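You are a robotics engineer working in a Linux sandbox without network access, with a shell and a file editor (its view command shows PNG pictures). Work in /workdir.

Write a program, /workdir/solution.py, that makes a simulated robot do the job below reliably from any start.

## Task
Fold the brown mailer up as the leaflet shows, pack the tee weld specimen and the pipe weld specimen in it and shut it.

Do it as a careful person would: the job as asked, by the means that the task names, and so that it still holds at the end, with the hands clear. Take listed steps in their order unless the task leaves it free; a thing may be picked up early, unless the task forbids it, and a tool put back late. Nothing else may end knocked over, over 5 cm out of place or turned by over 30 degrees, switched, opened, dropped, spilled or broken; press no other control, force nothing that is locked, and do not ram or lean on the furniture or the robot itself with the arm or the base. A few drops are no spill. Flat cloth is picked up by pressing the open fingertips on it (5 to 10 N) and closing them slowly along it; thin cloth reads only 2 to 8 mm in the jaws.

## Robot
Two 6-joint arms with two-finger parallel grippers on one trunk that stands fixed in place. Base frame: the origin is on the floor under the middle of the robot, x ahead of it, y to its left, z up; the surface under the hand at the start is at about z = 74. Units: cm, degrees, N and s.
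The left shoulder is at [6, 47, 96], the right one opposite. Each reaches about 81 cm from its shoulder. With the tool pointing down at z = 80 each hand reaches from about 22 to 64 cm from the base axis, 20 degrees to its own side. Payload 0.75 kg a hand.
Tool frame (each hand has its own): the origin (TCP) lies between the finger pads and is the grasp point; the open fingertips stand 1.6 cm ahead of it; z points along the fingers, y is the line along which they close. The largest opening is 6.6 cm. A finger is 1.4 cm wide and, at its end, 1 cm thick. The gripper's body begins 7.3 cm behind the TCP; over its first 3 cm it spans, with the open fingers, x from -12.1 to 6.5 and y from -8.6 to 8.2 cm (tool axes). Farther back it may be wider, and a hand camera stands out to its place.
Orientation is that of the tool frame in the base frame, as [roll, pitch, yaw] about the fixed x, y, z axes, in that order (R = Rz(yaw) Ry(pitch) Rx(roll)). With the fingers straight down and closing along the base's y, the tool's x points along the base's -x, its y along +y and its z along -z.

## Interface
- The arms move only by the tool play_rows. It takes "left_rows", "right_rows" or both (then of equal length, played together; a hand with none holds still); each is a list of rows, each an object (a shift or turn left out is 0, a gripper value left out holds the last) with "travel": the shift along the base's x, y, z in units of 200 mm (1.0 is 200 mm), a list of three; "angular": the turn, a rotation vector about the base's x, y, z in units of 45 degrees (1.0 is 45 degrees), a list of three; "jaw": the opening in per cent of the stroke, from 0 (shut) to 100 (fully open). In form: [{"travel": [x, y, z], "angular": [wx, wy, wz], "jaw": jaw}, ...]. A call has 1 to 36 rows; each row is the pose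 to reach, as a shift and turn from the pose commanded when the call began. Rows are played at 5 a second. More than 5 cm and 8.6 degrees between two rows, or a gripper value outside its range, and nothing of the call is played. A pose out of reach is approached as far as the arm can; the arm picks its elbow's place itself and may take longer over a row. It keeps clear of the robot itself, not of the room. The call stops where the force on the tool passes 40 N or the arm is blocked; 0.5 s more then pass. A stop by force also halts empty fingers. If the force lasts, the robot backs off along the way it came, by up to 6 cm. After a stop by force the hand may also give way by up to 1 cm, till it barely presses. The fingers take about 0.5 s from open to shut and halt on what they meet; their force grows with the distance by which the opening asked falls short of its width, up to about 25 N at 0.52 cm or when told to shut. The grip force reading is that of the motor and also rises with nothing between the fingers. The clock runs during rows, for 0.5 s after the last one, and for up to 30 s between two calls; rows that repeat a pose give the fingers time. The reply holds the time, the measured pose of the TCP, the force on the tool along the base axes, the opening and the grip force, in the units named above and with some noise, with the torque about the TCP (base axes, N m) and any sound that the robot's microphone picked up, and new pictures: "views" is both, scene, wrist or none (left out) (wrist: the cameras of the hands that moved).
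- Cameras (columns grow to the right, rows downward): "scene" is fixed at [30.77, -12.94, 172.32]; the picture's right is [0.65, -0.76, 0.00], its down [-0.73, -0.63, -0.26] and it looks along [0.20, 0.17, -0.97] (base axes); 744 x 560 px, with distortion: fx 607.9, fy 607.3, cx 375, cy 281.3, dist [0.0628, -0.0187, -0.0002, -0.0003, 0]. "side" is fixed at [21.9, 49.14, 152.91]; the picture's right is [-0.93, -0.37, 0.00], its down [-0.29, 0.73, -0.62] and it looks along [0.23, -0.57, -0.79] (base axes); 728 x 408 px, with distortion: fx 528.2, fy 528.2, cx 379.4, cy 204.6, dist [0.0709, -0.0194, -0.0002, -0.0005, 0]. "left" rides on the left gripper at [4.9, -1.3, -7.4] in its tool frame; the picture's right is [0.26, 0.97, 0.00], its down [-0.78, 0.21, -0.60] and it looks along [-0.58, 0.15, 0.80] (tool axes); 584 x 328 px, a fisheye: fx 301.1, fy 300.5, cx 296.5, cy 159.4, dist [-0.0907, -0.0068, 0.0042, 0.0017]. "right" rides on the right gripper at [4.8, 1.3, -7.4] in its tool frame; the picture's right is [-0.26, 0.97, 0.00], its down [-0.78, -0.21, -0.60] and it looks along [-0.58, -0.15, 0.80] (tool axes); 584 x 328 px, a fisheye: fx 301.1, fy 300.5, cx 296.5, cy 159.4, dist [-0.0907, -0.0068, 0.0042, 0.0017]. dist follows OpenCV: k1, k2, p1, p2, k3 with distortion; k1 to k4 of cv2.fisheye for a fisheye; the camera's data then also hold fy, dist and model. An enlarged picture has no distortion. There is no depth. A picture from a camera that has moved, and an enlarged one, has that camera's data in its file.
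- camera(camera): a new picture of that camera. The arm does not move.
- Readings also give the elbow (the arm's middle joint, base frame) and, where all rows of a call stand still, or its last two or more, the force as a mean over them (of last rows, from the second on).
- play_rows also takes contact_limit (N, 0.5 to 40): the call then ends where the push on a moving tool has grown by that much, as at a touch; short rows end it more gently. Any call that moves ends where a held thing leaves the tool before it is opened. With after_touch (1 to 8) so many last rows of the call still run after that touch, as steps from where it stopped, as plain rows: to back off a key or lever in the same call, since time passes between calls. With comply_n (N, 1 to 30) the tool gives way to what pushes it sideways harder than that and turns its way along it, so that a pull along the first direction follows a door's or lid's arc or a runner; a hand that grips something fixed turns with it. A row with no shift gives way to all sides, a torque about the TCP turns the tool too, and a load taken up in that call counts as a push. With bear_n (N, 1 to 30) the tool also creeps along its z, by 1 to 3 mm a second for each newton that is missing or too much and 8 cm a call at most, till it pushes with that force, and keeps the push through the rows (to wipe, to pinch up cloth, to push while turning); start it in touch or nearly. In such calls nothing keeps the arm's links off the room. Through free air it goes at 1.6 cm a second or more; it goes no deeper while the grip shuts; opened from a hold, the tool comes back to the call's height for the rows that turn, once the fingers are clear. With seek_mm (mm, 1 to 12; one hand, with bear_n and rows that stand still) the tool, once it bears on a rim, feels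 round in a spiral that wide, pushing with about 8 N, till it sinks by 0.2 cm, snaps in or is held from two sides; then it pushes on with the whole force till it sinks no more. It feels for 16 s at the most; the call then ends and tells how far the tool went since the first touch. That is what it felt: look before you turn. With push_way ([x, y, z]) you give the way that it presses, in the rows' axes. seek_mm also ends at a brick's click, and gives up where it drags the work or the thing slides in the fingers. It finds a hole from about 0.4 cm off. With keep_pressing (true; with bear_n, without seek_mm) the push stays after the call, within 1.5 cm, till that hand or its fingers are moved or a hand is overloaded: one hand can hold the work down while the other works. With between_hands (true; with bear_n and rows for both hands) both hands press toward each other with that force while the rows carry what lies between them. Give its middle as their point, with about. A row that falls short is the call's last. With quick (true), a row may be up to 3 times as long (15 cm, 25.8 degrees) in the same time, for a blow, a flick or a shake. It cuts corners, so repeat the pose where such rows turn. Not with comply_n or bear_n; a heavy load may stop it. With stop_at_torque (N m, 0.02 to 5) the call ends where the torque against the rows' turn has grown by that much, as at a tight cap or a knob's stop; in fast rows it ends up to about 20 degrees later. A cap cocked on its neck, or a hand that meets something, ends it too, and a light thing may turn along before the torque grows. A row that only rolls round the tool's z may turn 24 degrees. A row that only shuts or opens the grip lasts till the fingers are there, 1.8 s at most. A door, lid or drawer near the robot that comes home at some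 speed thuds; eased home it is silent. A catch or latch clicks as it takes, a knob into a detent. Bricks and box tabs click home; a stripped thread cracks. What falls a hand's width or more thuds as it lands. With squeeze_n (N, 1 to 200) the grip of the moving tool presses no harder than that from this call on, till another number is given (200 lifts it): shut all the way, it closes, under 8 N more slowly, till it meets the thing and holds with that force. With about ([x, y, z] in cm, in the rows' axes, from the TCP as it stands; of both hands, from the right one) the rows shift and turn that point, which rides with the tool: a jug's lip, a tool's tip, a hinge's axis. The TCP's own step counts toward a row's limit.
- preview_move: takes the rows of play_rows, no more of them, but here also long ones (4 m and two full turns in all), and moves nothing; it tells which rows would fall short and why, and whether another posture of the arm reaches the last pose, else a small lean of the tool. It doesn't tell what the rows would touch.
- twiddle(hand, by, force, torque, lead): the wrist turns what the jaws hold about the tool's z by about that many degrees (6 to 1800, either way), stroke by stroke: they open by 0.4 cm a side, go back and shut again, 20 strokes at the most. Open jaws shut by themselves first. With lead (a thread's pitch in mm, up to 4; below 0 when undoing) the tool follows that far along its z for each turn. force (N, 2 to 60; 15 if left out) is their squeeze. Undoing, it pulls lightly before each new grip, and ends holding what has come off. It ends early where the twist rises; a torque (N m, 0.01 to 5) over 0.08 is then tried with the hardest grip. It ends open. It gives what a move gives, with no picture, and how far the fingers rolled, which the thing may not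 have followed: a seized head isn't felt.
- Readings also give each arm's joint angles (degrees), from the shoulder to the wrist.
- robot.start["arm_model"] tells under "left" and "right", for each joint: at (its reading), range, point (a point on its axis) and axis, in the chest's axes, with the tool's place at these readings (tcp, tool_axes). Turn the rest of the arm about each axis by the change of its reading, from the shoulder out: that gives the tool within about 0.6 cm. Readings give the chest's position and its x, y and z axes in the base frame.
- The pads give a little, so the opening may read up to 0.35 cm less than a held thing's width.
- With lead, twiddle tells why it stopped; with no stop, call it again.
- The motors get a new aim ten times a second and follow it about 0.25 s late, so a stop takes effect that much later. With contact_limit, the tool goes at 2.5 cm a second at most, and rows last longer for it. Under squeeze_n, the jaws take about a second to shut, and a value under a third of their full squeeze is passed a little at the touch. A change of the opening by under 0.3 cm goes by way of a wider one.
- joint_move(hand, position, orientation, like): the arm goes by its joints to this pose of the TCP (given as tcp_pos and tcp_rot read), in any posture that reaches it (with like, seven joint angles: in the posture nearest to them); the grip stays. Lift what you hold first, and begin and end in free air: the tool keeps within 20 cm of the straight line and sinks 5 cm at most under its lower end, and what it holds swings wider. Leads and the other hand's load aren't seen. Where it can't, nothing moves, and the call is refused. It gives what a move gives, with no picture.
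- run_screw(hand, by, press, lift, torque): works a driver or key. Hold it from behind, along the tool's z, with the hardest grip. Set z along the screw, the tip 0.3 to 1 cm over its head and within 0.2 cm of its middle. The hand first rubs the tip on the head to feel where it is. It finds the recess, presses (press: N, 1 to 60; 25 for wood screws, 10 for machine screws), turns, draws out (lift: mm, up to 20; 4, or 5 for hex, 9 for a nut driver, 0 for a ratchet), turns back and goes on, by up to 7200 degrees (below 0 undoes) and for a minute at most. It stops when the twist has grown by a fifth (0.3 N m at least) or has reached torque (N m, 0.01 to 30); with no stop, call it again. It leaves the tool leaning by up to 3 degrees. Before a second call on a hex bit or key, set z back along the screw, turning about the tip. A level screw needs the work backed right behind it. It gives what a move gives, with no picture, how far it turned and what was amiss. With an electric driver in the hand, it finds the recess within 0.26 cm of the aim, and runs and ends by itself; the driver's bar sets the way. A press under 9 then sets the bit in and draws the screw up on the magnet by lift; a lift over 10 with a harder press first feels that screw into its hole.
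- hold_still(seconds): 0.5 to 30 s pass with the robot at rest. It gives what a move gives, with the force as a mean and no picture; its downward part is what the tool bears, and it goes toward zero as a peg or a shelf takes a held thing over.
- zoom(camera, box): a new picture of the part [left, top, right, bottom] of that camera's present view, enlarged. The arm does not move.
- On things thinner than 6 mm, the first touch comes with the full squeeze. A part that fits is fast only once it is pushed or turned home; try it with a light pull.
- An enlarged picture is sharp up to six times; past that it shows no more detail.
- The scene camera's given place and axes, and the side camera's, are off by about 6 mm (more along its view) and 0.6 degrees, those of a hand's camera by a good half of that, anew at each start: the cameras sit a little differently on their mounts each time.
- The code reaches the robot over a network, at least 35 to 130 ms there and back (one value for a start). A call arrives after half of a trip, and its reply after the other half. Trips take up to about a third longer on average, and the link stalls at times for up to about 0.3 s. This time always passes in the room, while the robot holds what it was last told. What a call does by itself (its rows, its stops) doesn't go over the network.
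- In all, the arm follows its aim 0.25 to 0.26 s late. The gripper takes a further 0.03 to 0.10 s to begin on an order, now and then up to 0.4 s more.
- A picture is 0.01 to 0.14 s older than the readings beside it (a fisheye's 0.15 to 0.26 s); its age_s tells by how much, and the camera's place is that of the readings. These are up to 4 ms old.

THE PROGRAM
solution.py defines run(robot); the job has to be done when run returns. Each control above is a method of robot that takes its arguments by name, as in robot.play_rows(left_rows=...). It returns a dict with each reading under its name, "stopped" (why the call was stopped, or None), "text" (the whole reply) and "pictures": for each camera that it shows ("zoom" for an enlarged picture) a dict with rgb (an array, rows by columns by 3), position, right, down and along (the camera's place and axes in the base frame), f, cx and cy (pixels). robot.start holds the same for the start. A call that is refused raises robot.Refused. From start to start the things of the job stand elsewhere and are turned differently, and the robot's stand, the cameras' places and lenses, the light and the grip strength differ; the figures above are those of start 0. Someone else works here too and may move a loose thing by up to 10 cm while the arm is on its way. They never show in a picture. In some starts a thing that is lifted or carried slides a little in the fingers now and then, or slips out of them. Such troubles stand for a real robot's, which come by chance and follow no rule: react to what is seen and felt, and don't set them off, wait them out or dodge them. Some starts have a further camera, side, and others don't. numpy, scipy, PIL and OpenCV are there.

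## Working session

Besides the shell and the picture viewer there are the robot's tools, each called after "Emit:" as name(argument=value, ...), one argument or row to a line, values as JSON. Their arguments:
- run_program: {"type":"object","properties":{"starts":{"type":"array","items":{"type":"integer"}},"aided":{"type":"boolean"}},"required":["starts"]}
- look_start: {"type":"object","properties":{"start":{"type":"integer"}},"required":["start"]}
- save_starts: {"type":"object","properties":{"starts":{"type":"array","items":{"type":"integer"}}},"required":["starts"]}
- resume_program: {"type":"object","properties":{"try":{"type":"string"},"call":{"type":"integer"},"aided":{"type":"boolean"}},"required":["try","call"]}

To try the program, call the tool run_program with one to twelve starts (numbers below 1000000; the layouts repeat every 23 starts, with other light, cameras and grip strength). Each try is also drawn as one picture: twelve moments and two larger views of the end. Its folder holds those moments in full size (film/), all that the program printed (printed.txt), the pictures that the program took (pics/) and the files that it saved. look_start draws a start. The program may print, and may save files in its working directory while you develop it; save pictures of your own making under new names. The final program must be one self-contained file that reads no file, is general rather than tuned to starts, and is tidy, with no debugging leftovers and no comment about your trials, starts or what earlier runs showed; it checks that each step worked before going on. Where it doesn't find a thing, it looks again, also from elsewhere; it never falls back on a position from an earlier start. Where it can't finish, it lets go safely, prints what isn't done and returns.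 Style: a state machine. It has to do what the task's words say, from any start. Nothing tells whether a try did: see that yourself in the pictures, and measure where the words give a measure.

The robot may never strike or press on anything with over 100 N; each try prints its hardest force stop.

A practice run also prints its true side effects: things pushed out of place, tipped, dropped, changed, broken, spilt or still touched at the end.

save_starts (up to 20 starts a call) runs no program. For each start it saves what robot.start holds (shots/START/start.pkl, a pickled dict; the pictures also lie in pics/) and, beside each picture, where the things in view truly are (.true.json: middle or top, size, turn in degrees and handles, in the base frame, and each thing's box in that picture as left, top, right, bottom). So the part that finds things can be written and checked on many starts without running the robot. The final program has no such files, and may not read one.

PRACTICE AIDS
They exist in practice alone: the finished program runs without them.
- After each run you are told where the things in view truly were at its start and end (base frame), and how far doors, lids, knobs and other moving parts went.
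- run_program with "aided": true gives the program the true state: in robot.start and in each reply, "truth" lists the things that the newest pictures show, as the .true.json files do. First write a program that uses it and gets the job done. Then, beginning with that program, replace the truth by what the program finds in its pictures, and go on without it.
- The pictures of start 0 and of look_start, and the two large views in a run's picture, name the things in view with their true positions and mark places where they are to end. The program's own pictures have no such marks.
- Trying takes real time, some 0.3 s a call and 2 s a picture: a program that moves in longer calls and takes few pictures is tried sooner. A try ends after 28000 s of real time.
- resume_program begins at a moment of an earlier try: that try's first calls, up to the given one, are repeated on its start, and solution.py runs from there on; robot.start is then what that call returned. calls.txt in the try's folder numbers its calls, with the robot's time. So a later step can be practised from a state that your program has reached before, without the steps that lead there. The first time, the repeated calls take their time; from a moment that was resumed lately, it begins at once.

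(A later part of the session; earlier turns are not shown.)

```bash
cd /workdir/dev; cat geo.py arm.py
```

```text
import re
import cv2
import numpy as np
from scipy.optimize import least_squares
from scipy.spatial.transform import Rotation

HANDS = ('left', 'right')
TABLE = 74.0
EYE = np.eye(3)
X, Y, Z = EYE


# ---------------------------------------------------------------- geometry

def vec(*a):
    return np.array(a, float)


def unit(v):
    v = np.asarray(v, float)
    return v / np.linalg.norm(v)


def rot(axis, degrees):
    """Rotation about a unit axis."""
    x, y, z = axis
    K = np.array([[0, -z, y], [z, 0, -x], [-y, x, 0]])
    a = np.radians(degrees)
    return EYE + np.sin(a) * K + (1 - np.cos(a)) * (K @ K)


def rot_of(v):
    return Rotation.from_rotvec(v).as_matrix()


def rotvec(R):
    return Rotation.from_matrix(R).as_rotvec()


def from_euler(angles):
    return Rotation.from_euler('xyz', angles, degrees=True).as_matrix()


def sind(a):
    return np.sin(np.radians(a))


def cosd(a):
    return np.cos(np.radians(a))


def wrap(a):
    return (a + 180.0) % 360.0 - 180.0


class View:
    """A picture with its camera; the pose (position, axes) may be corrected."""

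    def __init__(self, picture):
        self.rgb = picture['rgb']
        self.h, self.w = self.rgb.shape[:2]
        self.position = vec(*picture['position'])
        axes = np.array([picture['right'], picture['down'], picture['along']], float).T
        u, _, vt = np.linalg.svd(axes)
        self.axes = u @ vt
        self.f = vec(picture['f'], picture.get('fy') or picture['f'])
        self.c = vec(picture['cx'], picture['cy'])
        self.fisheye = picture.get('model') == 'fisheye'
        self.dist = picture.get('dist')

    def pixels(self, d):
        """Pixels of points given in the camera's axes."""
        k = self.dist
        if self.fisheye:
            r = np.maximum(np.hypot(d[..., 0], d[..., 1]), 1e-9)
            t = np.minimum(np.arctan2(r, d[..., 2]), 1.7)
            t2 = t * t
            s = t * (1 + t2 * (k[0] + t2 * (k[1] + t2 * (k[2] + t2 * k[3])))) / r
        else:
            s = 1 / np.maximum(d[..., 2], 0.5)
            if k is not None:
                r2 = np.minimum((d[..., 0] ** 2 + d[..., 1] ** 2) * s * s, 1.5)
                s = s * (1 + r2 * (k[0] + r2 * (k[1] + r2 * k[4])))
        return self.c + self.f * d[..., :2] * s[..., None]

    def project(self, points):
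        return self.pixels((np.asarray(points, float) - self.position) @ self.axes)

    def rays(self, pixels):
        """Unit directions, in the base frame, of the rays through pixels."""
        m = (np.asarray(pixels, float) - self.c) / self.f
        rd = np.maximum(np.linalg.norm(m, axis=-1), 1e-9)
        k, r = self.dist, rd
        for _ in range(8 if k is not None else 0):
            r2 = r * r
            last = r2 * (k[2] + r2 * k[3]) if self.fisheye else r2 * k[4]
            r = rd / (1 + r2 * (k[0] + r2 * (k[1] + last)))
        t = r if self.fisheye else np.arctan(r)
        d = np.concatenate([m * (np.sin(t) / rd)[..., None], np.cos(t)[..., None]], -1)
        return d @ self.axes.T

    def on_plane(self, pixels, z):
        d = self.rays(pixels)
        return self.position + d * ((z - self.position[2]) / np.minimum(d[..., 2], -1e-3))[..., None]

    def inside(self, pixels, margin=0):
        return ((pixels[..., 0] >= margin) & (pixels[..., 0] <= self.w - 1 - margin)
                & (pixels[..., 1] >= margin) & (pixels[..., 1] <= self.h - 1 - margin))


def sample(image, pixels):
    p = np.asarray(pixels, np.float32)
    flat = p.reshape(-1, p.shape[-2], 2) if p.ndim > 2 else p[None]
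    out = cv2.remap(image, flat[..., 0], flat[..., 1], cv2.INTER_LINEAR, borderMode=cv2.BORDER_REPLICATE)
    return out.reshape(p.shape[:-1] + image.shape[2:])


# ---------------------------------------------------------------- the mailer's blank
# Box frame: origin on the table under the floor's middle, x along the floor's long side, y toward the lid.

CARD = 0.3
HALF_X, HALF_Y, WALL, LID = 9.34, 5.14, 5.9, 9.96
EAR_X, WING_X = 9.0, 8.21
SIDES = (('R', 1), ('L', -1))


def make_panels():
    """name -> (parent, hinge point, hinge axis, outline); a positive angle folds up and inward."""
    def both(half):
        return half + [(-x, y) for x, y in half[::-1]]

    def arc(cx, cy, r, a0, a1, n):
        return [(cx + r * cosd(a), cy + r * sind(a)) for a in np.linspace(a0, a1, n)]

    panels = {
        'floor': (None, None, None, both([(9.34, -5.14), (9.34, 5.14)])),
        'front': ('floor', (0, -5.14), -X, [(-9.0, -5.14), (-9.0, -11.0)] + arc(0, -11.0, 1.1, 180, 0, 5)
                  + [(9.0, -11.0), (9.0, -5.14)]),
        'back': ('floor', (0, 5.14), X, both([(9.0, 5.14), (9.0, 11.04)])),
        'lid': ('back', (0, 11.04), X, both([(8.21, 11.04), (8.21, 21.0)])),
        'tuck': ('lid', (0, 21.0), X, both([(7.74, 21.0)] + arc(5.54, 23.97, 2.2, 0, 90, 4))),
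    }
    ear = [(9.0, 5.47), (13.3, 5.47), (13.72, 5.9), (13.72, 9.22), (11.25, 10.66), (9.0, 10.83)]
    wing = [(8.21, 11.33), (9.05, 11.43), (9.87, 11.78), (10.5, 12.2), (11.6, 13.25), (12.42, 14.3),
            (13.15, 15.52), (13.15, 18.48), (8.21, 20.33)]
    inner = [(15.89, -4.83), (21.6, -4.53), (21.6, -1.0), (21.9, -0.75), (21.9, 0.75), (21.6, 1.0),
             (21.6, 4.53), (15.89, 4.83)]
    for name, s in SIDES:
        def side(parent, x, outline, flip=1):
            return parent, (s * x, 0), -s * Y, [(s * a, flip * b) for a, b in outline][::s * flip]
        panels['fear' + name] = side('front', 9.0, ear, -1)
        panels['bear' + name] = side('back', 9.0, ear)
        panels['wing' + name] = side('lid', 8.21, wing)
        panels['outer' + name] = side('floor', 9.34, [(9.34, -5.28), (15.23, -5.28), (15.23, 5.28), (9.34, 5.28)])
        panels['top' + name] = side('outer' + name, 15.23, [(15.23, -4.87), (15.89, -4.87), (15.89, 4.87), (15.23, 4.87)])
        panels['inner' + name] = side('top' + name, 15.89, inner)
    return panels


PANELS = make_panels()
NAMES = list(PANELS)
MID = CARD / 2


def placements(angles):
    """name -> (R, t) that take a panel's flat coordinates to the box frame."""
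    out = {}
    for name, (parent, point, axis, _) in PANELS.items():
        if parent is None:
            out[name] = (EYE, vec(0, 0, MID))
            continue
        Rp, tp = out[parent]
        R = rot(axis, angles.get(name, 0.0))
        p = vec(*point, 0)
        out[name] = (Rp @ R, tp + Rp @ (p - R @ p))
    return out


def edge_points(outline, spacing):
    """Points along an outline with their outward normals."""
    points, normals = [], []
    poly = np.array(outline, float)
    for a, b in zip(poly, np.roll(poly, -1, 0)):
        length = np.linalg.norm(b - a)
        n = max(1, int(round(length / spacing)))
        d = (b - a) / length
        for f in (np.arange(n) + 0.5) / n:
            points.append([*(a + (b - a) * f), 0])
            normals.append([d[1], -d[0], 0])
    return np.array(points), np.array(normals)


def within(outline, points):
    """Which of the plane's points lie inside an outline."""
    a = np.array(outline, float)
    b = np.roll(a, -1, 0)
    x, y = points[:, :1], points[:, 1:2]
    crosses = (a[:, 1] > y) != (b[:, 1] > y)
    at = a[:, 0] + (y - a[:, 1]) * (b[:, 0] - a[:, 0]) / np.where(b[:, 1] == a[:, 1], 1e-9, b[:, 1] - a[:, 1])
    return (crosses & (x < at)).sum(1) % 2 == 1


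def flat_rim(spacing):
    """The flat blank's outer edge: points and normals."""
    parts = [edge_points(p[3], spacing) for p in PANELS.values()]
    points, normals = (np.concatenate(a) for a in zip(*parts))
    free = np.ones(len(points), bool)
    for panel in PANELS.values():
        for d in (0.1, 0.5, 0.9):
            free &= ~within(panel[3], points + d * normals)
    return points[free], normals[free]


# ---------------------------------------------------------------- arms
# A hand's pose is (tip, R): the point between the fingers' ends and the tool's axes, both as they truly are.

JOINTS = [0, 1, 3, 4, 5, 6]
HOME = vec(55, 20, 75, 0, 85, 55)
TIP = 1.6
STROKE = 6.6
DOWN = np.diag([-1.0, 1.0, -1.0])


class Trouble(Exception):
    """A step could not be carried out as planned."""


class Arm:
    """Kinematics of one arm, with the errors of its readings and of its servos."""

    def __init__(self, name, start):
        self.name = name
        self.side = 1 if name == 'left' else -1
        model = start['arm_model'][name]
        origin, axes = vec(*start['chest position']), np.array(start['chest axes'], float).T
        self.axes = np.array([unit(axes @ model['axis'][j]) for j in JOINTS])
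        self.points = np.array([origin + axes @ model['point'][j] for j in JOINTS])
        self.q0 = vec(*model['at'])[JOINTS]
        self.low, self.high = np.array(model['range'], float)[JOINTS].T
        u, _, vt = np.linalg.svd(axes @ np.array(model['tool_axes'], float).T)
        self.R0 = u @ vt
        self.tip0 = origin + axes @ model['tcp'] + TIP * self.R0[:, 2]
        self.offset = np.zeros(6)                   # true minus read joint angles
        self.mount = np.zeros(6)                    # error of the hand camera's place, tool axes
        self.lift = 0.0                             # error of the tip's height, as felt on the table
        self.way = np.zeros(6)                      # the way each joint last turned
        self.trim = np.zeros(6)                     # what the servo model leaves over, here and now
        self.jaw = STROKE
        self.take(start)
        self.order = self.read
        self.rest_here()

    def take(self, reply):
        R = from_euler(reply[self.name + '_tcp_rot'])
        self.read = (vec(*reply[self.name + '_tcp_pos']) + TIP * R[:, 2], R)
        self.q = vec(*reply[self.name + '_joint angles'])[JOINTS]
        self.gap = reply[self.name + '_finger_gap']

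    def rest_here(self):
        self.aim_q = self.q + self.offset
        self.aim = self.pose()

    def chain(self, q):
        """Tip, tool axes, and each joint's axis and a point on it."""
        R, t = EYE, np.zeros(3)
        axes, points = np.empty((6, 3)), np.empty((6, 3))
        for j in range(6):
            axes[j], points[j] = R @ self.axes[j], R @ self.points[j] + t
            R = R @ rot(self.axes[j], q[j] - self.q0[j])
            t = points[j] - R @ self.points[j]
        return R @ self.tip0 + t, R @ self.R0, axes, points

    def correction(self, q, offset):
        """The rigid move (R, t) that takes a read place of the hand to the true one."""
        p0, R0 = self.chain(q)[:2]
        p1, R1 = self.chain(q + offset)[:2]
        D = R1 @ R0.T
        return D, p1 - D @ p0

    def pose(self):
        D, t = self.correction(self.q, self.offset)
        return D @ self.read[0] + t + self.lift * Z, D @ self.read[1]

    def solve(self, tip, R, seed=None, margin=1.0):
        """True joint angles for a pose, or None where it is out of reach."""
        q = (self.aim_q if seed is None else seed).copy()
        for _ in range(40):
            p, Rq, axes, points = self.chain(q)
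            error = np.r_[tip - self.lift * Z - p, 15 * rotvec(R @ Rq.T)]
            if np.abs(error).max() < 0.003:
                if seed is HOME:
                    q[3:] = wrap(q[3:] if q[4] > 0 else q[3:] * (1, -1, 1) + (180, 0, 180))
                    return self.solve(tip, R, q, margin)
                read = q - self.offset
                ok = np.all(read > self.low + margin) and np.all(read < self.high - margin) and read[2] > 20
                return q if ok else None
            J = np.r_[np.cross(axes, p - points).T, 15 * axes.T]
            step = np.degrees(np.linalg.solve(J.T @ J + 0.05 * np.eye(6), J.T @ error))
            q += step * min(1, 20 / np.abs(step).max())
        return None

    def weight(self, q):
        """Rough torque of the arm's own weight about each joint, N m."""
        p, R, axes, points = self.chain(q)
        masses = ((0.8, (points[1] + points[2]) / 2, 1), (0.45, (points[2] + points[3]) / 2, 2),
                  (0.4, (points[3] + points[4]) / 2, 3), (0.7, p + R @ vec(-1, 0, -11.6), 5))
        torque = np.zeros(6)
        for m, centre, last in masses:
            n = last + 1
            torque[:n] += (axes[:n] * np.cross(centre - points[:n], -0.098 * m * Z)).sum(1)
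        return torque

    def order_for(self, q, way):
        """The pose to command so that the joints truly come to rest at q."""
        load = self.weight(q)
        sag = vec(0, 0.43, 0, 0, 0, 0) + vec(0, 0.09, 0.17, 0.15, 0.3, 0) * load
        friction = vec(0.1, 0.03, 0, 0.05, 0.1, 0.12) + vec(0, 0.1, 0.11, 0.2, 0.2, 0) * np.abs(load)
        return self.chain(q - self.offset - sag + friction * way + self.trim)[:2]

    def error(self):
        return self.pose()[0] - self.aim[0]

    def between(self, a, b, f):
        """The stop a share f along a leg: the tip goes straight and the wrist's joints turn evenly."""
        tip, jaw, q = (a[i] + f * (b[i] - a[i]) for i in (0, 2, 3))
        for _ in range(12):
            p, R, axes, points = self.chain(q)
            error = tip - self.lift * Z - p
            if np.abs(error).max() < 0.003:
                return tip, R, jaw, q
            q[:3] += np.clip(np.degrees(np.linalg.solve(np.cross(axes[:3], p - points[:3]).T, error)), -10, 10)
        raise Trouble('the %s hand cannot pass %s' % (self.name, np.round(tip, 1)))


class Body:
    """Both arms and the cameras."""

    def __init__(self, robot):
        self.robot = robot
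        self.reply = robot.start
        self.arms = {h: Arm(h, robot.start) for h in HANDS}
        self.left, self.right = self.arms['left'], self.arms['right']

    clicks = 0

    def take(self, reply):
        self.reply = reply
        self.clicks += 'click' in reply['text']
        for arm in self.arms.values():
            arm.take(reply)
        return reply

    def send(self, arm, q):
        """Sends an arm to joint angles; this also fixes the commanded pose anew."""
        arm.trim[:] = 0
        p, R = arm.order = arm.order_for(q, arm.way)
        arm.aim_q, tip = q, arm.chain(q)
        arm.aim = (tip[0] + arm.lift * Z, tip[1])
        self.take(self.robot.joint_move(
            hand=arm.name, position=(p - TIP * R[:, 2]).tolist(), like=np.insert(q - arm.offset, 2, 0).tolist(),
            orientation=Rotation.from_matrix(R).as_euler('xyz', degrees=True).tolist()))

    def recover(self, arm):
        """After a stop, tells an arm to stay where it is."""
        arm.way = np.zeros(6)
        try:
            self.send(arm, arm.q + arm.offset)
        except self.robot.Refused:
            arm.order = arm.read
            arm.rest_here()

    def jump(self, arm, tip, R):
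        """Goes by the joints to a pose in free air."""
        q = arm.solve(tip, R, HOME)
        if q is None:
            raise Trouble('the %s hand cannot reach its place' % arm.name)
        arm.way = np.sign(q - arm.aim_q)
        self.send(arm, q)
        if self.reply['stopped']:
            self.recover(arm)
            raise Trouble('the %s arm was stopped on its way' % arm.name)

    def plan(self, paths, speed=None):
        """The stops (tip, R, jaw, joints) along waypoints (tip, R, jaw), in which None keeps the last value.

        paths: arm -> waypoints. Without a speed it is a move through free air, on which the wrist may unwind.
        """
        keys = {}
        for arm, path in paths.items():
            keys[arm] = [(*arm.aim, arm.jaw, arm.aim_q)]
            for point in path:
                last = keys[arm][-1]
                tip, R, jaw = (old if new is None else new for new, old in zip((*point, None, None), last[:3]))
                q = arm.solve(tip, R, last[3] if speed else HOME)
                if q is None:
                    raise Trouble('the %s hand cannot reach %s' % (arm.name, np.round(tip, 1)))
                keys[arm].append((tip, R, jaw, q))
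        speed = speed or 16.0
        stops = {arm: [] for arm in keys}
        for i in range(1, max(len(k) for k in keys.values())):
            ends = {arm: [k[min(j, len(k) - 1)] for j in (i - 1, i)] for arm, k in keys.items()}
            need = 1
            for arm, (a, b) in ends.items():
                axes = [arm.chain(a[3] + f * (b[3] - a[3]))[1] for f in np.linspace(0, 1, 7)]
                turn = 6 * max(np.degrees(np.linalg.norm(rotvec(B @ A.T))) for A, B in zip(axes, axes[1:]))
                need = max(need, np.linalg.norm(b[0] - a[0]) / (speed / 5), abs(b[2] - a[2]) / (speed / 4),
                           turn / min(speed / 2, 7.0), np.abs(b[3] - a[3]).max() / 9)
            n = int(np.ceil(need - 1e-6))
            for arm, (a, b) in ends.items():
                stops[arm] += [arm.between(a, b, (k + 1) / n) for k in range(n)]
        return stops

    def move(self, paths, speed=None, hold=0, **options):
        return self.follow(self.plan(paths, speed), hold, **options)

    def go(self, arm, *path, **options):
        return self.move({arm: path}, **options)

    def follow(self, stops, hold=0, **options):
        steps, count = {}, max(map(len, stops.values())) + hold
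        for arm, row in stops.items():
            if np.linalg.norm(row[-1][0] - arm.aim[0]) > 12:
                arm.trim[:] = 0
            way, turned, steps[arm] = arm.way, arm.aim_q, []
            for tip, R, jaw, q in row + row[-1:] * (count - len(row)):
                moved = np.abs(q - turned) > 0.05
                way, turned = np.where(moved, np.sign(q - turned), way), np.where(moved, q, turned)
                steps[arm].append((arm.order_for(q, way), jaw, (tip, R), q, way))
        return self.play(steps, **options)

    def creep(self, arm, shift, rows):
        """Shifts a hand slowly and evenly, taking up the joints' friction on the way."""
        (tip, R), q0, way0 = arm.aim, arm.aim_q, arm.way
        q = arm.solve(tip + shift, R)
        if q is None:
            raise Trouble('the %s hand cannot reach %s' % (arm.name, np.round(tip + shift, 1)))
        way = np.where(np.abs(q - q0) > 0.05, np.sign(q - q0), way0)
        return self.play({arm: [(arm.order_for(q0 + f * (q - q0), way0 + f * (way - way0)), arm.jaw,
                                 (tip + f * shift, R), q0 + f * (q - q0), way) for f in np.linspace(0, 1, rows + 1)[1:]]})

    def play(self, steps, carrying=False, **options):
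        """Plays the steps. Card that slides in the fingers stops a call; that matters only when carrying."""
        count, done, slips = len(next(iter(steps.values()))), 0, 0
        while done < count:
            size = int(np.ceil((count - done) / np.ceil((count - done) / 36)))
            rows = {}
            for arm, part in steps.items():
                p0, R0 = arm.order
                rows[arm.name + '_rows'] = [
                    dict(travel=((p - TIP * R[:, 2] - p0 + TIP * R0[:, 2]) / 20).tolist(),
                         angular=(np.degrees(rotvec(R @ R0.T)) / 45).tolist(),
                         jaw=float(np.clip(100 * jaw / STROKE, 0, 100))) for (p, R), jaw, *_ in part[done:done + size]]
            reply = self.take(self.robot.play_rows(**rows, **options))
            stopped = reply['stopped']
            row = re.search(r'row (\d+)', stopped or '')
            done += min(int(row.group(1)), size) if row else size
            for arm, part in steps.items():
                arm.order, arm.jaw, arm.aim, arm.aim_q, arm.way = part[done - 1]
            if stopped or 'out of reach' in reply['text']:
                for arm in steps:
                    self.recover(arm)
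                slips += 1
                if carrying or slips > 4 or 'left the tool' not in (stopped or ''):
                    raise Trouble(stopped or 'a pose was out of reach')
                done -= 1
        return self.reply

    def settle(self, *arms, within=0.12):
        """In free air, corrects what the servos fall short of their aim."""
        self.wait()
        for _ in range(3):
            steps = {}
            for arm in arms:
                q = arm.solve(*arm.pose(), margin=-5)
                if q is None or np.linalg.norm(arm.error()) < within:
                    continue
                short = np.clip(arm.aim_q - q, -0.7, 0.7)
                short[np.abs(short) < 0.06] = 0
                arm.trim += 0.8 * short
                way = np.where(short != 0, np.sign(short), arm.way)
                steps[arm] = [(arm.order_for(arm.aim_q, way), arm.jaw, arm.aim, arm.aim_q, way)] * 3
            if not steps:
                break
            self.play(steps)

    def wait(self, seconds=0.5):
        self.take(self.robot.hold_still(seconds=seconds))

    def picture(self, camera):
        self.seen = self.robot.camera(camera=camera)
        return self.seen['pictures'][camera]
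```

```bash
cd /workdir/dev; cat see.py cali.py room.py items.py task.py
```

```text
# ---------------------------------------------------------------- seeing the flat blank

def colours(view):
    """Adds to a view how brown and how bright each pixel is, the table being white."""
    image = cv2.GaussianBlur(view.rgb.astype(np.float32), (0, 0), 0.7)
    small = image[::4, ::4].reshape(-1, 3)
    small = small[(small.max(1) < 252) & (small.min(1) > 20)]
    blue = small[:, 2]
    white = np.median(small[blue >= np.percentile(blue, 88)], 0)
    image = image / white
    view.light = image.mean(2)
    view.brown = (image[..., 0] - image[..., 2]) / (image[..., 0] + image[..., 2] + 0.25)
    card = view.brown[view.brown > 0.1]
    view.brown /= np.median(card) if len(card) > 300 else 0.22
    return view


class Box:
    """The mailer's place on the table and the angle of each crease."""

    def __init__(self, x, y, yaw, angles=None):
        self.x, self.y, self.yaw = x, y, yaw
        self.angles = dict.fromkeys(NAMES[1:], 0.0) if angles is None else dict(angles)

    def copy(self):
        return Box(self.x, self.y, self.yaw, self.angles)

    @property
    def R(self):
        return rot(Z, self.yaw)

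    @property
    def origin(self):
        return vec(self.x, self.y, TABLE)

    def world(self, *p):
        return self.origin + np.asarray(p[0] if len(p) == 1 else p, float) @ self.R.T

    def local(self, p):
        return (p - self.origin) @ self.R


def table_grid(step, x=(0, 90), y=(-60, 60)):
    xs, ys = np.arange(*x, step), np.arange(*y, step)
    return np.stack(np.broadcast_arrays(xs[:, None], ys[None], TABLE), -1)


def find_blank(view, yaws=range(-180, 180, 3)):
    """The flat blank's best place in a view, and the share of it that was seen."""
    step, half = 0.6, 48
    grid = table_grid(step, (-10, 95), (-65, 65))
    pixels = view.project(grid)
    seen = view.inside(pixels) & ((grid - view.position) @ view.axes[:, 2] > 1)
    card = (seen & (sample(view.brown, pixels) > 0.55)).astype(np.float32)
    table = (seen & (card == 0) & (sample(view.light, pixels) > 0.55)).astype(np.float32)
    best = (-np.inf, None)
    for yaw in yaws:
        shape = np.zeros((2 * half + 1,) * 2, np.uint8)
        for panel in PANELS.values():
            corners = np.array(panel[3]) @ rot(Z, yaw)[:2, :2].T / step + half
            cv2.fillPoly(shape, [np.round(corners[:, ::-1] * 8).astype(np.int32)], 1, shift=3)
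        ring = (cv2.dilate(shape, np.ones((7, 7), np.uint8)) - shape).astype(np.float32)
        shape = shape.astype(np.float32)
        score = (cv2.matchTemplate(card, shape - ring, cv2.TM_CCORR) - cv2.matchTemplate(table, shape, cv2.TM_CCORR))
        i, j = np.unravel_index(score.argmax(), score.shape)
        best = max(best, (score[i, j] / shape.sum(), (*grid[i + half, j + half, :2], yaw)))
    return Box(*best[1]), best[0]


RIM = flat_rim(0.45)


def image_normals(view, points, tangents, outward):
    pixels = view.project(points)
    t = view.project(points + 0.1 * tangents) - pixels
    n = np.c_[t[:, 1], -t[:, 0]] / np.maximum(np.linalg.norm(t, axis=1), 1e-6)[:, None]
    flip = ((view.project(points + 0.1 * outward) - pixels) * n).sum(1) < 0
    return pixels, np.where(flip[:, None], -n, n)


def find_rim(view, pixels, normals, reach):
    """Along each normal, the step from card to table: its distance and whether it is clear."""
    s = np.arange(-reach - 4, reach + 4.01, 0.5)
    line = pixels[:, None] + s[None, :, None] * normals[:, None]
    brown = sample(view.brown, line)
    card = np.clip(brown, 0, 1)
    table = np.clip((sample(view.light, line) - 0.4) / 0.2, 0, 1) * (1 - card)

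    def mean(a, lo, hi):
        c = np.cumsum(np.pad(a, ((0, 0), (1, 0))), 1)
        i = np.arange(8, len(s) - 8)
        return (c[:, i + hi] - c[:, i + lo]) / (hi - lo)

    clear = np.minimum(mean(card, -8, -3), mean(table, 3, 8))
    score = clear + 0.5 * (mean(card, -3, 0) - mean(card, 1, 4)) - 0.1 * np.abs(s[8:-8]) / reach
    i = score.argmax(1)
    window = np.take_along_axis(brown, (i + 8)[:, None] + np.arange(-5, 6), 1)
    share = np.clip((window - window[:, -1:]) / np.maximum(window[:, :1] - window[:, -1:], 1e-3), 0, 1)
    ok = (clear[np.arange(len(i)), i] > 0.55) & view.inside(pixels, 5)
    return s[8:-8][i] + 0.5 * (share.sum(1) - 5.5), ok


def pixel_slopes(view, points, normals):
    """Pixels along each normal per cm that the point moves along x, y and z."""
    here = view.project(points)
    return np.stack([((view.project(points + 0.01 * e) - here) * normals).sum(1) * 100 for e in EYE], 1)


def locate_camera(view, box, reaches=(24, 16, 10, 6, 4, 3, 3)):
    """Moves the view's camera so that the flat blank fits; returns what that tells (information matrix)."""
    points, outward = box.world(RIM[0] + 0.1 * Z), RIM[1] @ box.R.T
    tangents = np.cross(Z, outward)
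    for reach in reaches:
        pixels, normals = image_normals(view, points, tangents, outward)
        distance, ok = find_rim(view, pixels, normals, reach)
        if ok.sum() < 50:
            return None
        slopes = pixel_slopes(view, points[ok], normals[ok])
        J = -np.c_[slopes, np.cross(points[ok] - view.position, slopes)]
        span = np.linalg.norm(view.position - box.origin)
        damping = np.diag([1, 1, 1, span ** 2, span ** 2, span ** 2]) * (reach / span) ** 2
        step, scale = np.zeros(6), max(0.5, reach / 4)
        for _ in range(6):
            w = 1 / (1 + ((distance[ok] - J @ step) / scale) ** 2)
            information = J.T @ (w[:, None] * J)
            step = np.linalg.solve(information + damping, J.T @ (w * distance[ok]))
        view.position, view.axes = view.position + step[:3], rot_of(step[3:]) @ view.axes
    view.misfit = np.median(np.abs(distance[ok] - J @ step))
    view.count = ok.sum()
    return information / 2.0 ** 2 if view.misfit < 0.6 else None


# ---------------------------------------------------------------- calibration of the arms on the flat blank


def tool(spin, tilt=0.0, toward=0.0):
    """Tool axes: the gripper's overhang points to the azimuth spin, the fingers lean by tilt toward an azimuth."""
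    return rot(vec(sind(toward), -cosd(toward), 0), tilt) @ rot(Z, spin) @ DOWN


class Shot:
    """A hand camera's picture together with the arm's readings."""

    def __init__(self, arm, picture):
        self.arm, self.q, self.R = arm, arm.q.copy(), arm.read[1]
        self.view = colours(View(picture))
        self.read = (self.view.position.copy(), self.view.axes.copy())
        self.view.position, self.view.axes = self.camera(arm.offset, arm.mount)

    def camera(self, offset, mount):
        D, t = self.arm.correction(self.q, offset)
        position = self.read[0] + self.R @ mount[:3]
        return D @ position + t, D @ rot_of(self.R @ np.radians(mount[3:])) @ self.read[1]

    def measure(self, box, search):
        """Finds where the camera truly was against the flat blank."""
        view = self.view
        if search:
            seen, share = find_blank(view, box.yaw + np.arange(-9, 10, 3))
            if share < 0.15 or np.linalg.norm(seen.origin - box.origin) > 9:
                return False
            D = box.R @ seen.R.T
            view.position, view.axes = box.origin + D @ (view.position - seen.origin), D @ view.axes
        information = locate_camera(view, box)
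        if information is None:
            return False
        _, _, axes, points = self.arm.chain(self.q)
        play = np.r_[np.cross(axes, view.position - points).T, axes.T] * np.radians([.08, .08, .1, .2, .2, .25])
        spread = np.linalg.inv(information + 1e-3 * np.eye(6)) + play @ play.T
        self.whiten = np.linalg.inv(np.linalg.cholesky(spread))
        self.against = (box.local(view.position), box.R.T @ view.axes)
        return True

    def misfit(self, offset, mount, box):
        position, axes = self.camera(offset, mount)
        return self.whiten @ np.r_[box.world(self.against[0]) - position, rotvec(box.R @ self.against[1] @ axes.T)]


def fit_arms(arms, groups):
    """Fits joint offsets, camera mounts and the blank's places to the shots. groups: [(box, shots)]."""
    spread = np.array(([1.0, 1.5, 1.5, 2.0, 2.5, 2.5] + [0.3] * 3 + [0.3] * 3) * 2 + [5, 5, 5] * len(groups))
    start = np.concatenate([np.r_[a.offset, a.mount] for a in arms] + [[b.x, b.y, b.yaw] for b, _ in groups])
    prior = np.r_[np.zeros(24), start[24:]]

    def residuals(x):
        out = [(x - prior) / spread]
        for g, (_, shots) in enumerate(groups):
            box = Box(*x[24 + 3 * g:27 + 3 * g])
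            for shot in shots:
                i = 12 * arms.index(shot.arm)
                r = shot.misfit(x[i:i + 6], x[i + 6:i + 12], box)
                out.append(r / (1 + r @ r / 25) ** 0.25)
        return np.concatenate(out)

    fit = least_squares(residuals, start, x_scale=spread, ftol=1e-4, max_nfev=25)
    for i, arm in enumerate(arms):
        arm.offset, arm.mount = fit.x[12 * i:12 * i + 6], fit.x[12 * i + 6:12 * i + 12]
        arm.aim = arm.chain(arm.aim_q)[:2]
    for g, (box, _) in enumerate(groups):
        box.x, box.y, box.yaw = fit.x[24 + 3 * g:27 + 3 * g]
    return fit


# ---------------------------------------------------------------- room to move in

def gripper_blocks(jaw):
    """The gripper as blocks in its own axes, from the tip: their middles and half sizes."""
    half = jaw / 2
    bounds = np.array([(-0.9, 0.9, half + 1.2, -3.2, 0), (-1.8, 1.8, half + 2.2, -6, -3.2), (-2.8, 2.8, half + 3.2, -8.9, -6),
                       (-2.8, 2.8, 8.6, -11.5, -8.9), (-3.6, 6.5, 2.6, -11.5, -8.9), (-12.1, 0, 2.4, -15, -8.9),
                       (-3.5, 3.5, 3.5, -24, -11.5)])
    low, high = np.c_[bounds[:, 0], -bounds[:, 2], bounds[:, 3]], bounds[:, [1, 2, 4]]
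    return (low + high) / 2, (high - low) / 2


LATTICE = np.array([(x, y, z) for x in (-1, 0, 1) for y in np.linspace(-1, 1, 5) for z in (-1, 0, 1)])


def gripper_points(tip, R, jaw):
    middles, halves = gripper_blocks(jaw)
    return tip + (middles[:, None] + halves[:, None] * LATTICE).reshape(-1, 3) @ R.T


def room_around(tip, R, jaw, points):
    """The gripper's distance from the points, from the robot's trunk and, but for its fingers, from the table."""
    middles, halves = gripper_blocks(jaw)
    own = gripper_points(tip, R, jaw)
    room = min(own[2 * len(LATTICE):, 2].min() - TABLE, np.maximum(own[:, 0] - 16, own[:, 2] - 83).min() - 1.5)
    local = (points - tip) @ R
    local = local[np.abs(local - (0, 0, -10)).max(1) < 20]
    return min(room, (np.abs(local[:, None] - middles) - halves).max(2).min(initial=9))


def face_points(outline, spacing=1.5):
    grid = np.mgrid[-21:22:spacing, -12:27:spacing, 0:1].reshape(3, -1).T
    return np.r_[grid[within(outline, grid)], edge_points(outline, 1.0)[0]]


FACES = {name: face_points(panel[3]) for name, panel in PANELS.items()}


# ---------------------------------------------------------------- the specimens

class Item:
    """A specimen on the table. The tee's bar lies along its yaw, and its stem points to the left of that."""

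    def __init__(self, name, x, y, yaw=0.0):
        self.name, self.x, self.y, self.yaw = name, x, y, yaw

    @property
    def place(self):
        return vec(self.x, self.y, TABLE)

    def grips(self):
        """Ways to grip it: (point on the table, azimuth of the gripper's overhang, width)."""
        if self.name == 'pipe':
            return [(self.place, spin, 4.2) for spin in range(0, 360, 15)]
        stem = self.place + 0.7 * rot(Z, self.yaw) @ Y
        return [(point, self.yaw + turn + half, width) for half in (0, 180)
                for point, turn, width in ((self.place, 0, 4.2), (stem, 90, 0.8))]


# ---------------------------------------------------------------- the job

OPEN = STROKE
CALIBRATION = ((0, 0, 0, 27), (-45, 10, -50, 24), (-80, 25, -90, 22), (-165, 15, -70, 24), (-110, 0, 0, 22),
               (70, 15, -70, 24), (0, 35, -90, 22), (0, 20, -10, 20), (20, 0, 0, 18), (-30, 40, -120, 20))


def clearance(R, jaw):
    """How far the lowest corner of the fingers lies under their middle."""
    return abs(R[2, 1]) * (1.0 + jaw / 2) + abs(R[2, 0]) * 0.7


def against(point, normal, R, jaw=0.0):
    """The pose in which the fingers' end touches a face at a point."""
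    n = np.abs(normal @ R)
    return point + normal * (0.7 * n[0] + (1.0 + jaw / 2) * n[1] + CARD / 2), R, jaw


def span(a, b, step=8):
    return np.linspace(a, b, 1 + max(1, int(np.ceil(abs(b - a) / step))))[1:]


def sided(s, *names):
    return [name + ('R' if s > 0 else 'L') for name in names]


class Job(Body):
    """Places and azimuths are given in the box frame for the right side; s = -1 mirrors them."""

    def __init__(self, robot):
        super().__init__(robot)
        self.box = None

    def hand(self, s):
        return self.right if s > 0 else self.left

    def at(self, s, x, y, z):
        return self.box.world(s * x, y, z)

    def facing(self, s, spin, tilt=0.0, toward=0.0):
        return self.box.R @ (tool(spin, tilt, toward) if s > 0 else tool(180 - spin, tilt, 180 - toward))

    def park_pose(self, arm):
        return vec(30, 38 * arm.side, 92), tool(0), OPEN

    def on(self, name, s, x, y, **angles):
        """A point of a panel, given on the flat blank, and the normal of the panel's outer face."""
        R, t = placements({**self.box.angles, **angles})[name]
        return self.box.world(R @ vec(s * x, y, 0) + t), -self.box.R @ R[:, 2]

    def bent(self, name, most):
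        """Notes where a crease is expected to spring back to."""
        self.box.angles[name] = 0.56 * (most - 10)

    # ------------------------------------------------------------ moving through free air

    def obstacles(self, arm):
        places = placements(self.box.angles)
        card = self.box.world(np.concatenate([FACES[name] @ R.T + t for name, (R, t) in places.items()]))
        other = self.hand(arm.side)
        return np.r_[card[card[:, 2] > TABLE + 1], gripper_points(*other.aim, other.jaw)]

    def route(self, arm, goal):
        """Stops through free air to a pose: straight if there is room, else by a detour on the hand's own side."""
        s, points, (tip, R), found = -arm.side, self.obstacles(arm), arm.aim, []
        goal = tuple(old if new is None else new for new, old in zip((*goal, None, None), (tip, R, arm.jaw)))
        need = min(1.5, room_around(tip, R, arm.jaw, points) - 0.3, room_around(*goal, points) - 0.3)
        detours = [[]]
        for aside in (self.at(s, 24, -4, 14), self.at(s, 31, -2, 16), self.at(s, 36, 6, 18)):
            back, over = (tip - 8 * R[:, 2],), (goal[0] - 8 * goal[1][:, 2], goal[1])
            detours += [[(aside,)], [(aside, goal[1])], [(aside,), (aside, goal[1])], [back, (aside, goal[1]), over],
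                        [back, (aside,), (aside, goal[1]), over]]
        for detour in detours:
            try:
                stops = self.plan({arm: detour + [goal]})[arm]
            except Trouble:
                continue
            found.append((min(room_around(*stop[:3], points) for stop in stops), stops))
            if found[-1][0] >= need:
                break
        if not found:
            raise Trouble('the %s hand cannot reach %s' % (arm.name, np.round(goal[0], 1)))
        return max(found, key=lambda way: way[0])[1]

    def travel(self, goals, **options):
        """goals: arm -> pose."""
        self.follow({arm: self.route(arm, goal) for arm, goal in goals.items()}, **options)

    # ------------------------------------------------------------ finding and calibrating

    def survey(self):
        for arm in self.arms.values():
            self.jump(arm, *self.park_pose(arm)[:2])
        self.box, share = find_blank(colours(View(self.picture('scene'))))
        if share < 0.4:
            raise Trouble('the flat mailer was not found')

    def calibrate(self):
        shots = []
        for arm in (self.left, self.right):
            s, count = arm.side, 0
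            for spin, tilt, toward, height in CALIBRATION:
                R = tool(spin * s, tilt, toward * s)
                sight = R @ unit((-0.58, 0.15 * s, 0.8))
                tip = self.box.world(-4 * s, 3, 0) - sight * height / max(-sight[2], 0.6) - R @ vec(4.9, 0, -9)
                tip[0], tip[2] = np.clip(tip[0], 28, 42), max(tip[2], TABLE + 8)
                while arm.solve(tip, R, HOME, 5) is None and tip[1] * s < 40:
                    tip[1] += 2 * s
                self.go(arm, (tip, R))
                self.wait(0.7)
                shot = Shot(arm, self.picture(arm.name))
                if shot.measure(self.box, search=True):
                    shots.append(shot)
                    count += 1
            self.go(arm, self.park_pose(arm))
            if count < 6:
                raise Trouble('the %s hand saw too little of the mailer' % arm.name)
        fit_arms([self.left, self.right], [(self.box, shots)])

    # ------------------------------------------------------------ touching

    def press(self, spots, depth=0.65, level=CARD):
        """Sets hands down on the card or the table. spots: arm -> (point on the table, R, jaw)."""
        def pose(arm, height):
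            point, R, jaw = spots[arm]
            give = 1.3 * min(height, 0) * R[:, 2] * (1, 1, 0)
            return point + give + (level + clearance(R, jaw) + height) * Z, R, jaw
        self.move({arm: [pose(arm, 3), pose(arm, 0.8)] for arm in spots})
        self.settle(*spots)
        self.move({arm: [pose(arm, -depth)] for arm in spots}, speed=2.5, hold=1)
        return {arm: arm.pose()[0][2] - pose(arm, 0)[0][2] for arm in spots}

    def rise(self, *arms, by=4.0):
        self.move({arm: [(arm.aim[0] + by * Z, None, None)] for arm in arms}, speed=8)

    def drag(self, goal, grips):
        """Slides the mailer to goal with both hands pressing on it. grips: arm -> (x, y) in the box frame."""
        start = self.box
        turn = wrap(goal.yaw - start.yaw)
        stages = [Box(start.x + f * (goal.x - start.x), start.y + f * (goal.y - start.y), start.yaw + f * turn)
                  for f in np.linspace(0, 1, 2 + int(abs(turn) / 8))]
        paths = {}
        for arm, spot in grips.items():
            for tilt in (0, 12, 24, 36, None):
                if tilt is None:
                    raise Trouble('the %s hand cannot follow the mailer' % arm.name)
                R = tool(0, tilt, -55 * arm.side)
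                path = [(b.world(*spot, 0), R, 0.0) for b in stages]
                if all(arm.solve(p, R, HOME, 8) is not None for p, _, _ in path):
                    break
            paths[arm] = path
        self.move({arm: [(path[0][0] + 10 * Z, *path[0][1:])] for arm, path in paths.items()})
        felt = self.press({arm: path[0] for arm, path in paths.items()})
        self.note('drag pressed', felt.values())
        self.move({arm: [(vec(p[0], p[1], arm.aim[0][2]), R, jaw) for p, R, jaw in path[1:]]
                   for arm, path in paths.items()}, speed=5, hold=2)
        self.note('dragged')
        self.box = Box(goal.x, goal.y, goal.yaw, start.angles)
        self.rise(*grips, by=10)

    def peel(self, arm, holder, hinge, out, width, R, to, preload=1.5):
        """Raises a flap that lies flat: a finger presses on its edge and takes it along by friction."""
        felt = self.press({arm: (hinge + (width + 1.45) * out, R, 0.0)}, depth=0.5, level=0)[arm]
        ground = np.clip(felt, -0.3, 0.3) + clearance(R, 0)
        self.note('peel touched', felt)
        edge = hinge + (width + 1.0 - preload) * out
        self.move({arm: [(vec(*edge[:2], arm.aim[0][2]), None, None)], holder: [(holder.aim[0] + 0.5 * out, None, None)]}, speed=5)
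        self.note('peel pushed')
        for k in range(2):
            self.creep(arm, 0.5 * Z, 6)
            self.note('creep')
        for a in span(8, to, 15):
            height = width * sind(min(a, 58))
            inward = np.interp(a, (30, 75), (preload, 0.2))
            self.go(arm, (hinge + (width * cosd(a) + 1.0 - inward) * out + (height + ground) * Z,), speed=5)
            self.note('peel', a)

    # ------------------------------------------------------------ steps

    def square_up(self):
        goal = Box(min(self.box.x, 34.0), 0, -90)
        self.drag(goal, {self.left: (-14, 0), self.right: (14, 0)})
        self.look()

    def lift_wing(self):
        hold = self.facing(1, 135, 25, 45)
        R = self.facing(1, 90, 21, 72)
        self.move({self.left: [(self.at(1, -6, 16.7, 6), hold, 0)], self.right: [(self.at(1, 15, 16.7, 6), R, 0)]})
        self.note('holder', self.press({self.left: (self.at(1, -6, 16.7, 0), hold, 0)}).values())
        self.peel(self.right, self.left, self.at(1, WING_X, 16.7, 0), self.box.R @ X, 4.94, R, 88)
        self.wait(4)
        self.go(self.right, (self.at(1, 14, 16.7, 5.0),), (self.at(1, 14, 16.7, 9),), speed=8)
        self.rise(self.left)
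        self.box.angles['wingR'] = 46
        self.look()
```

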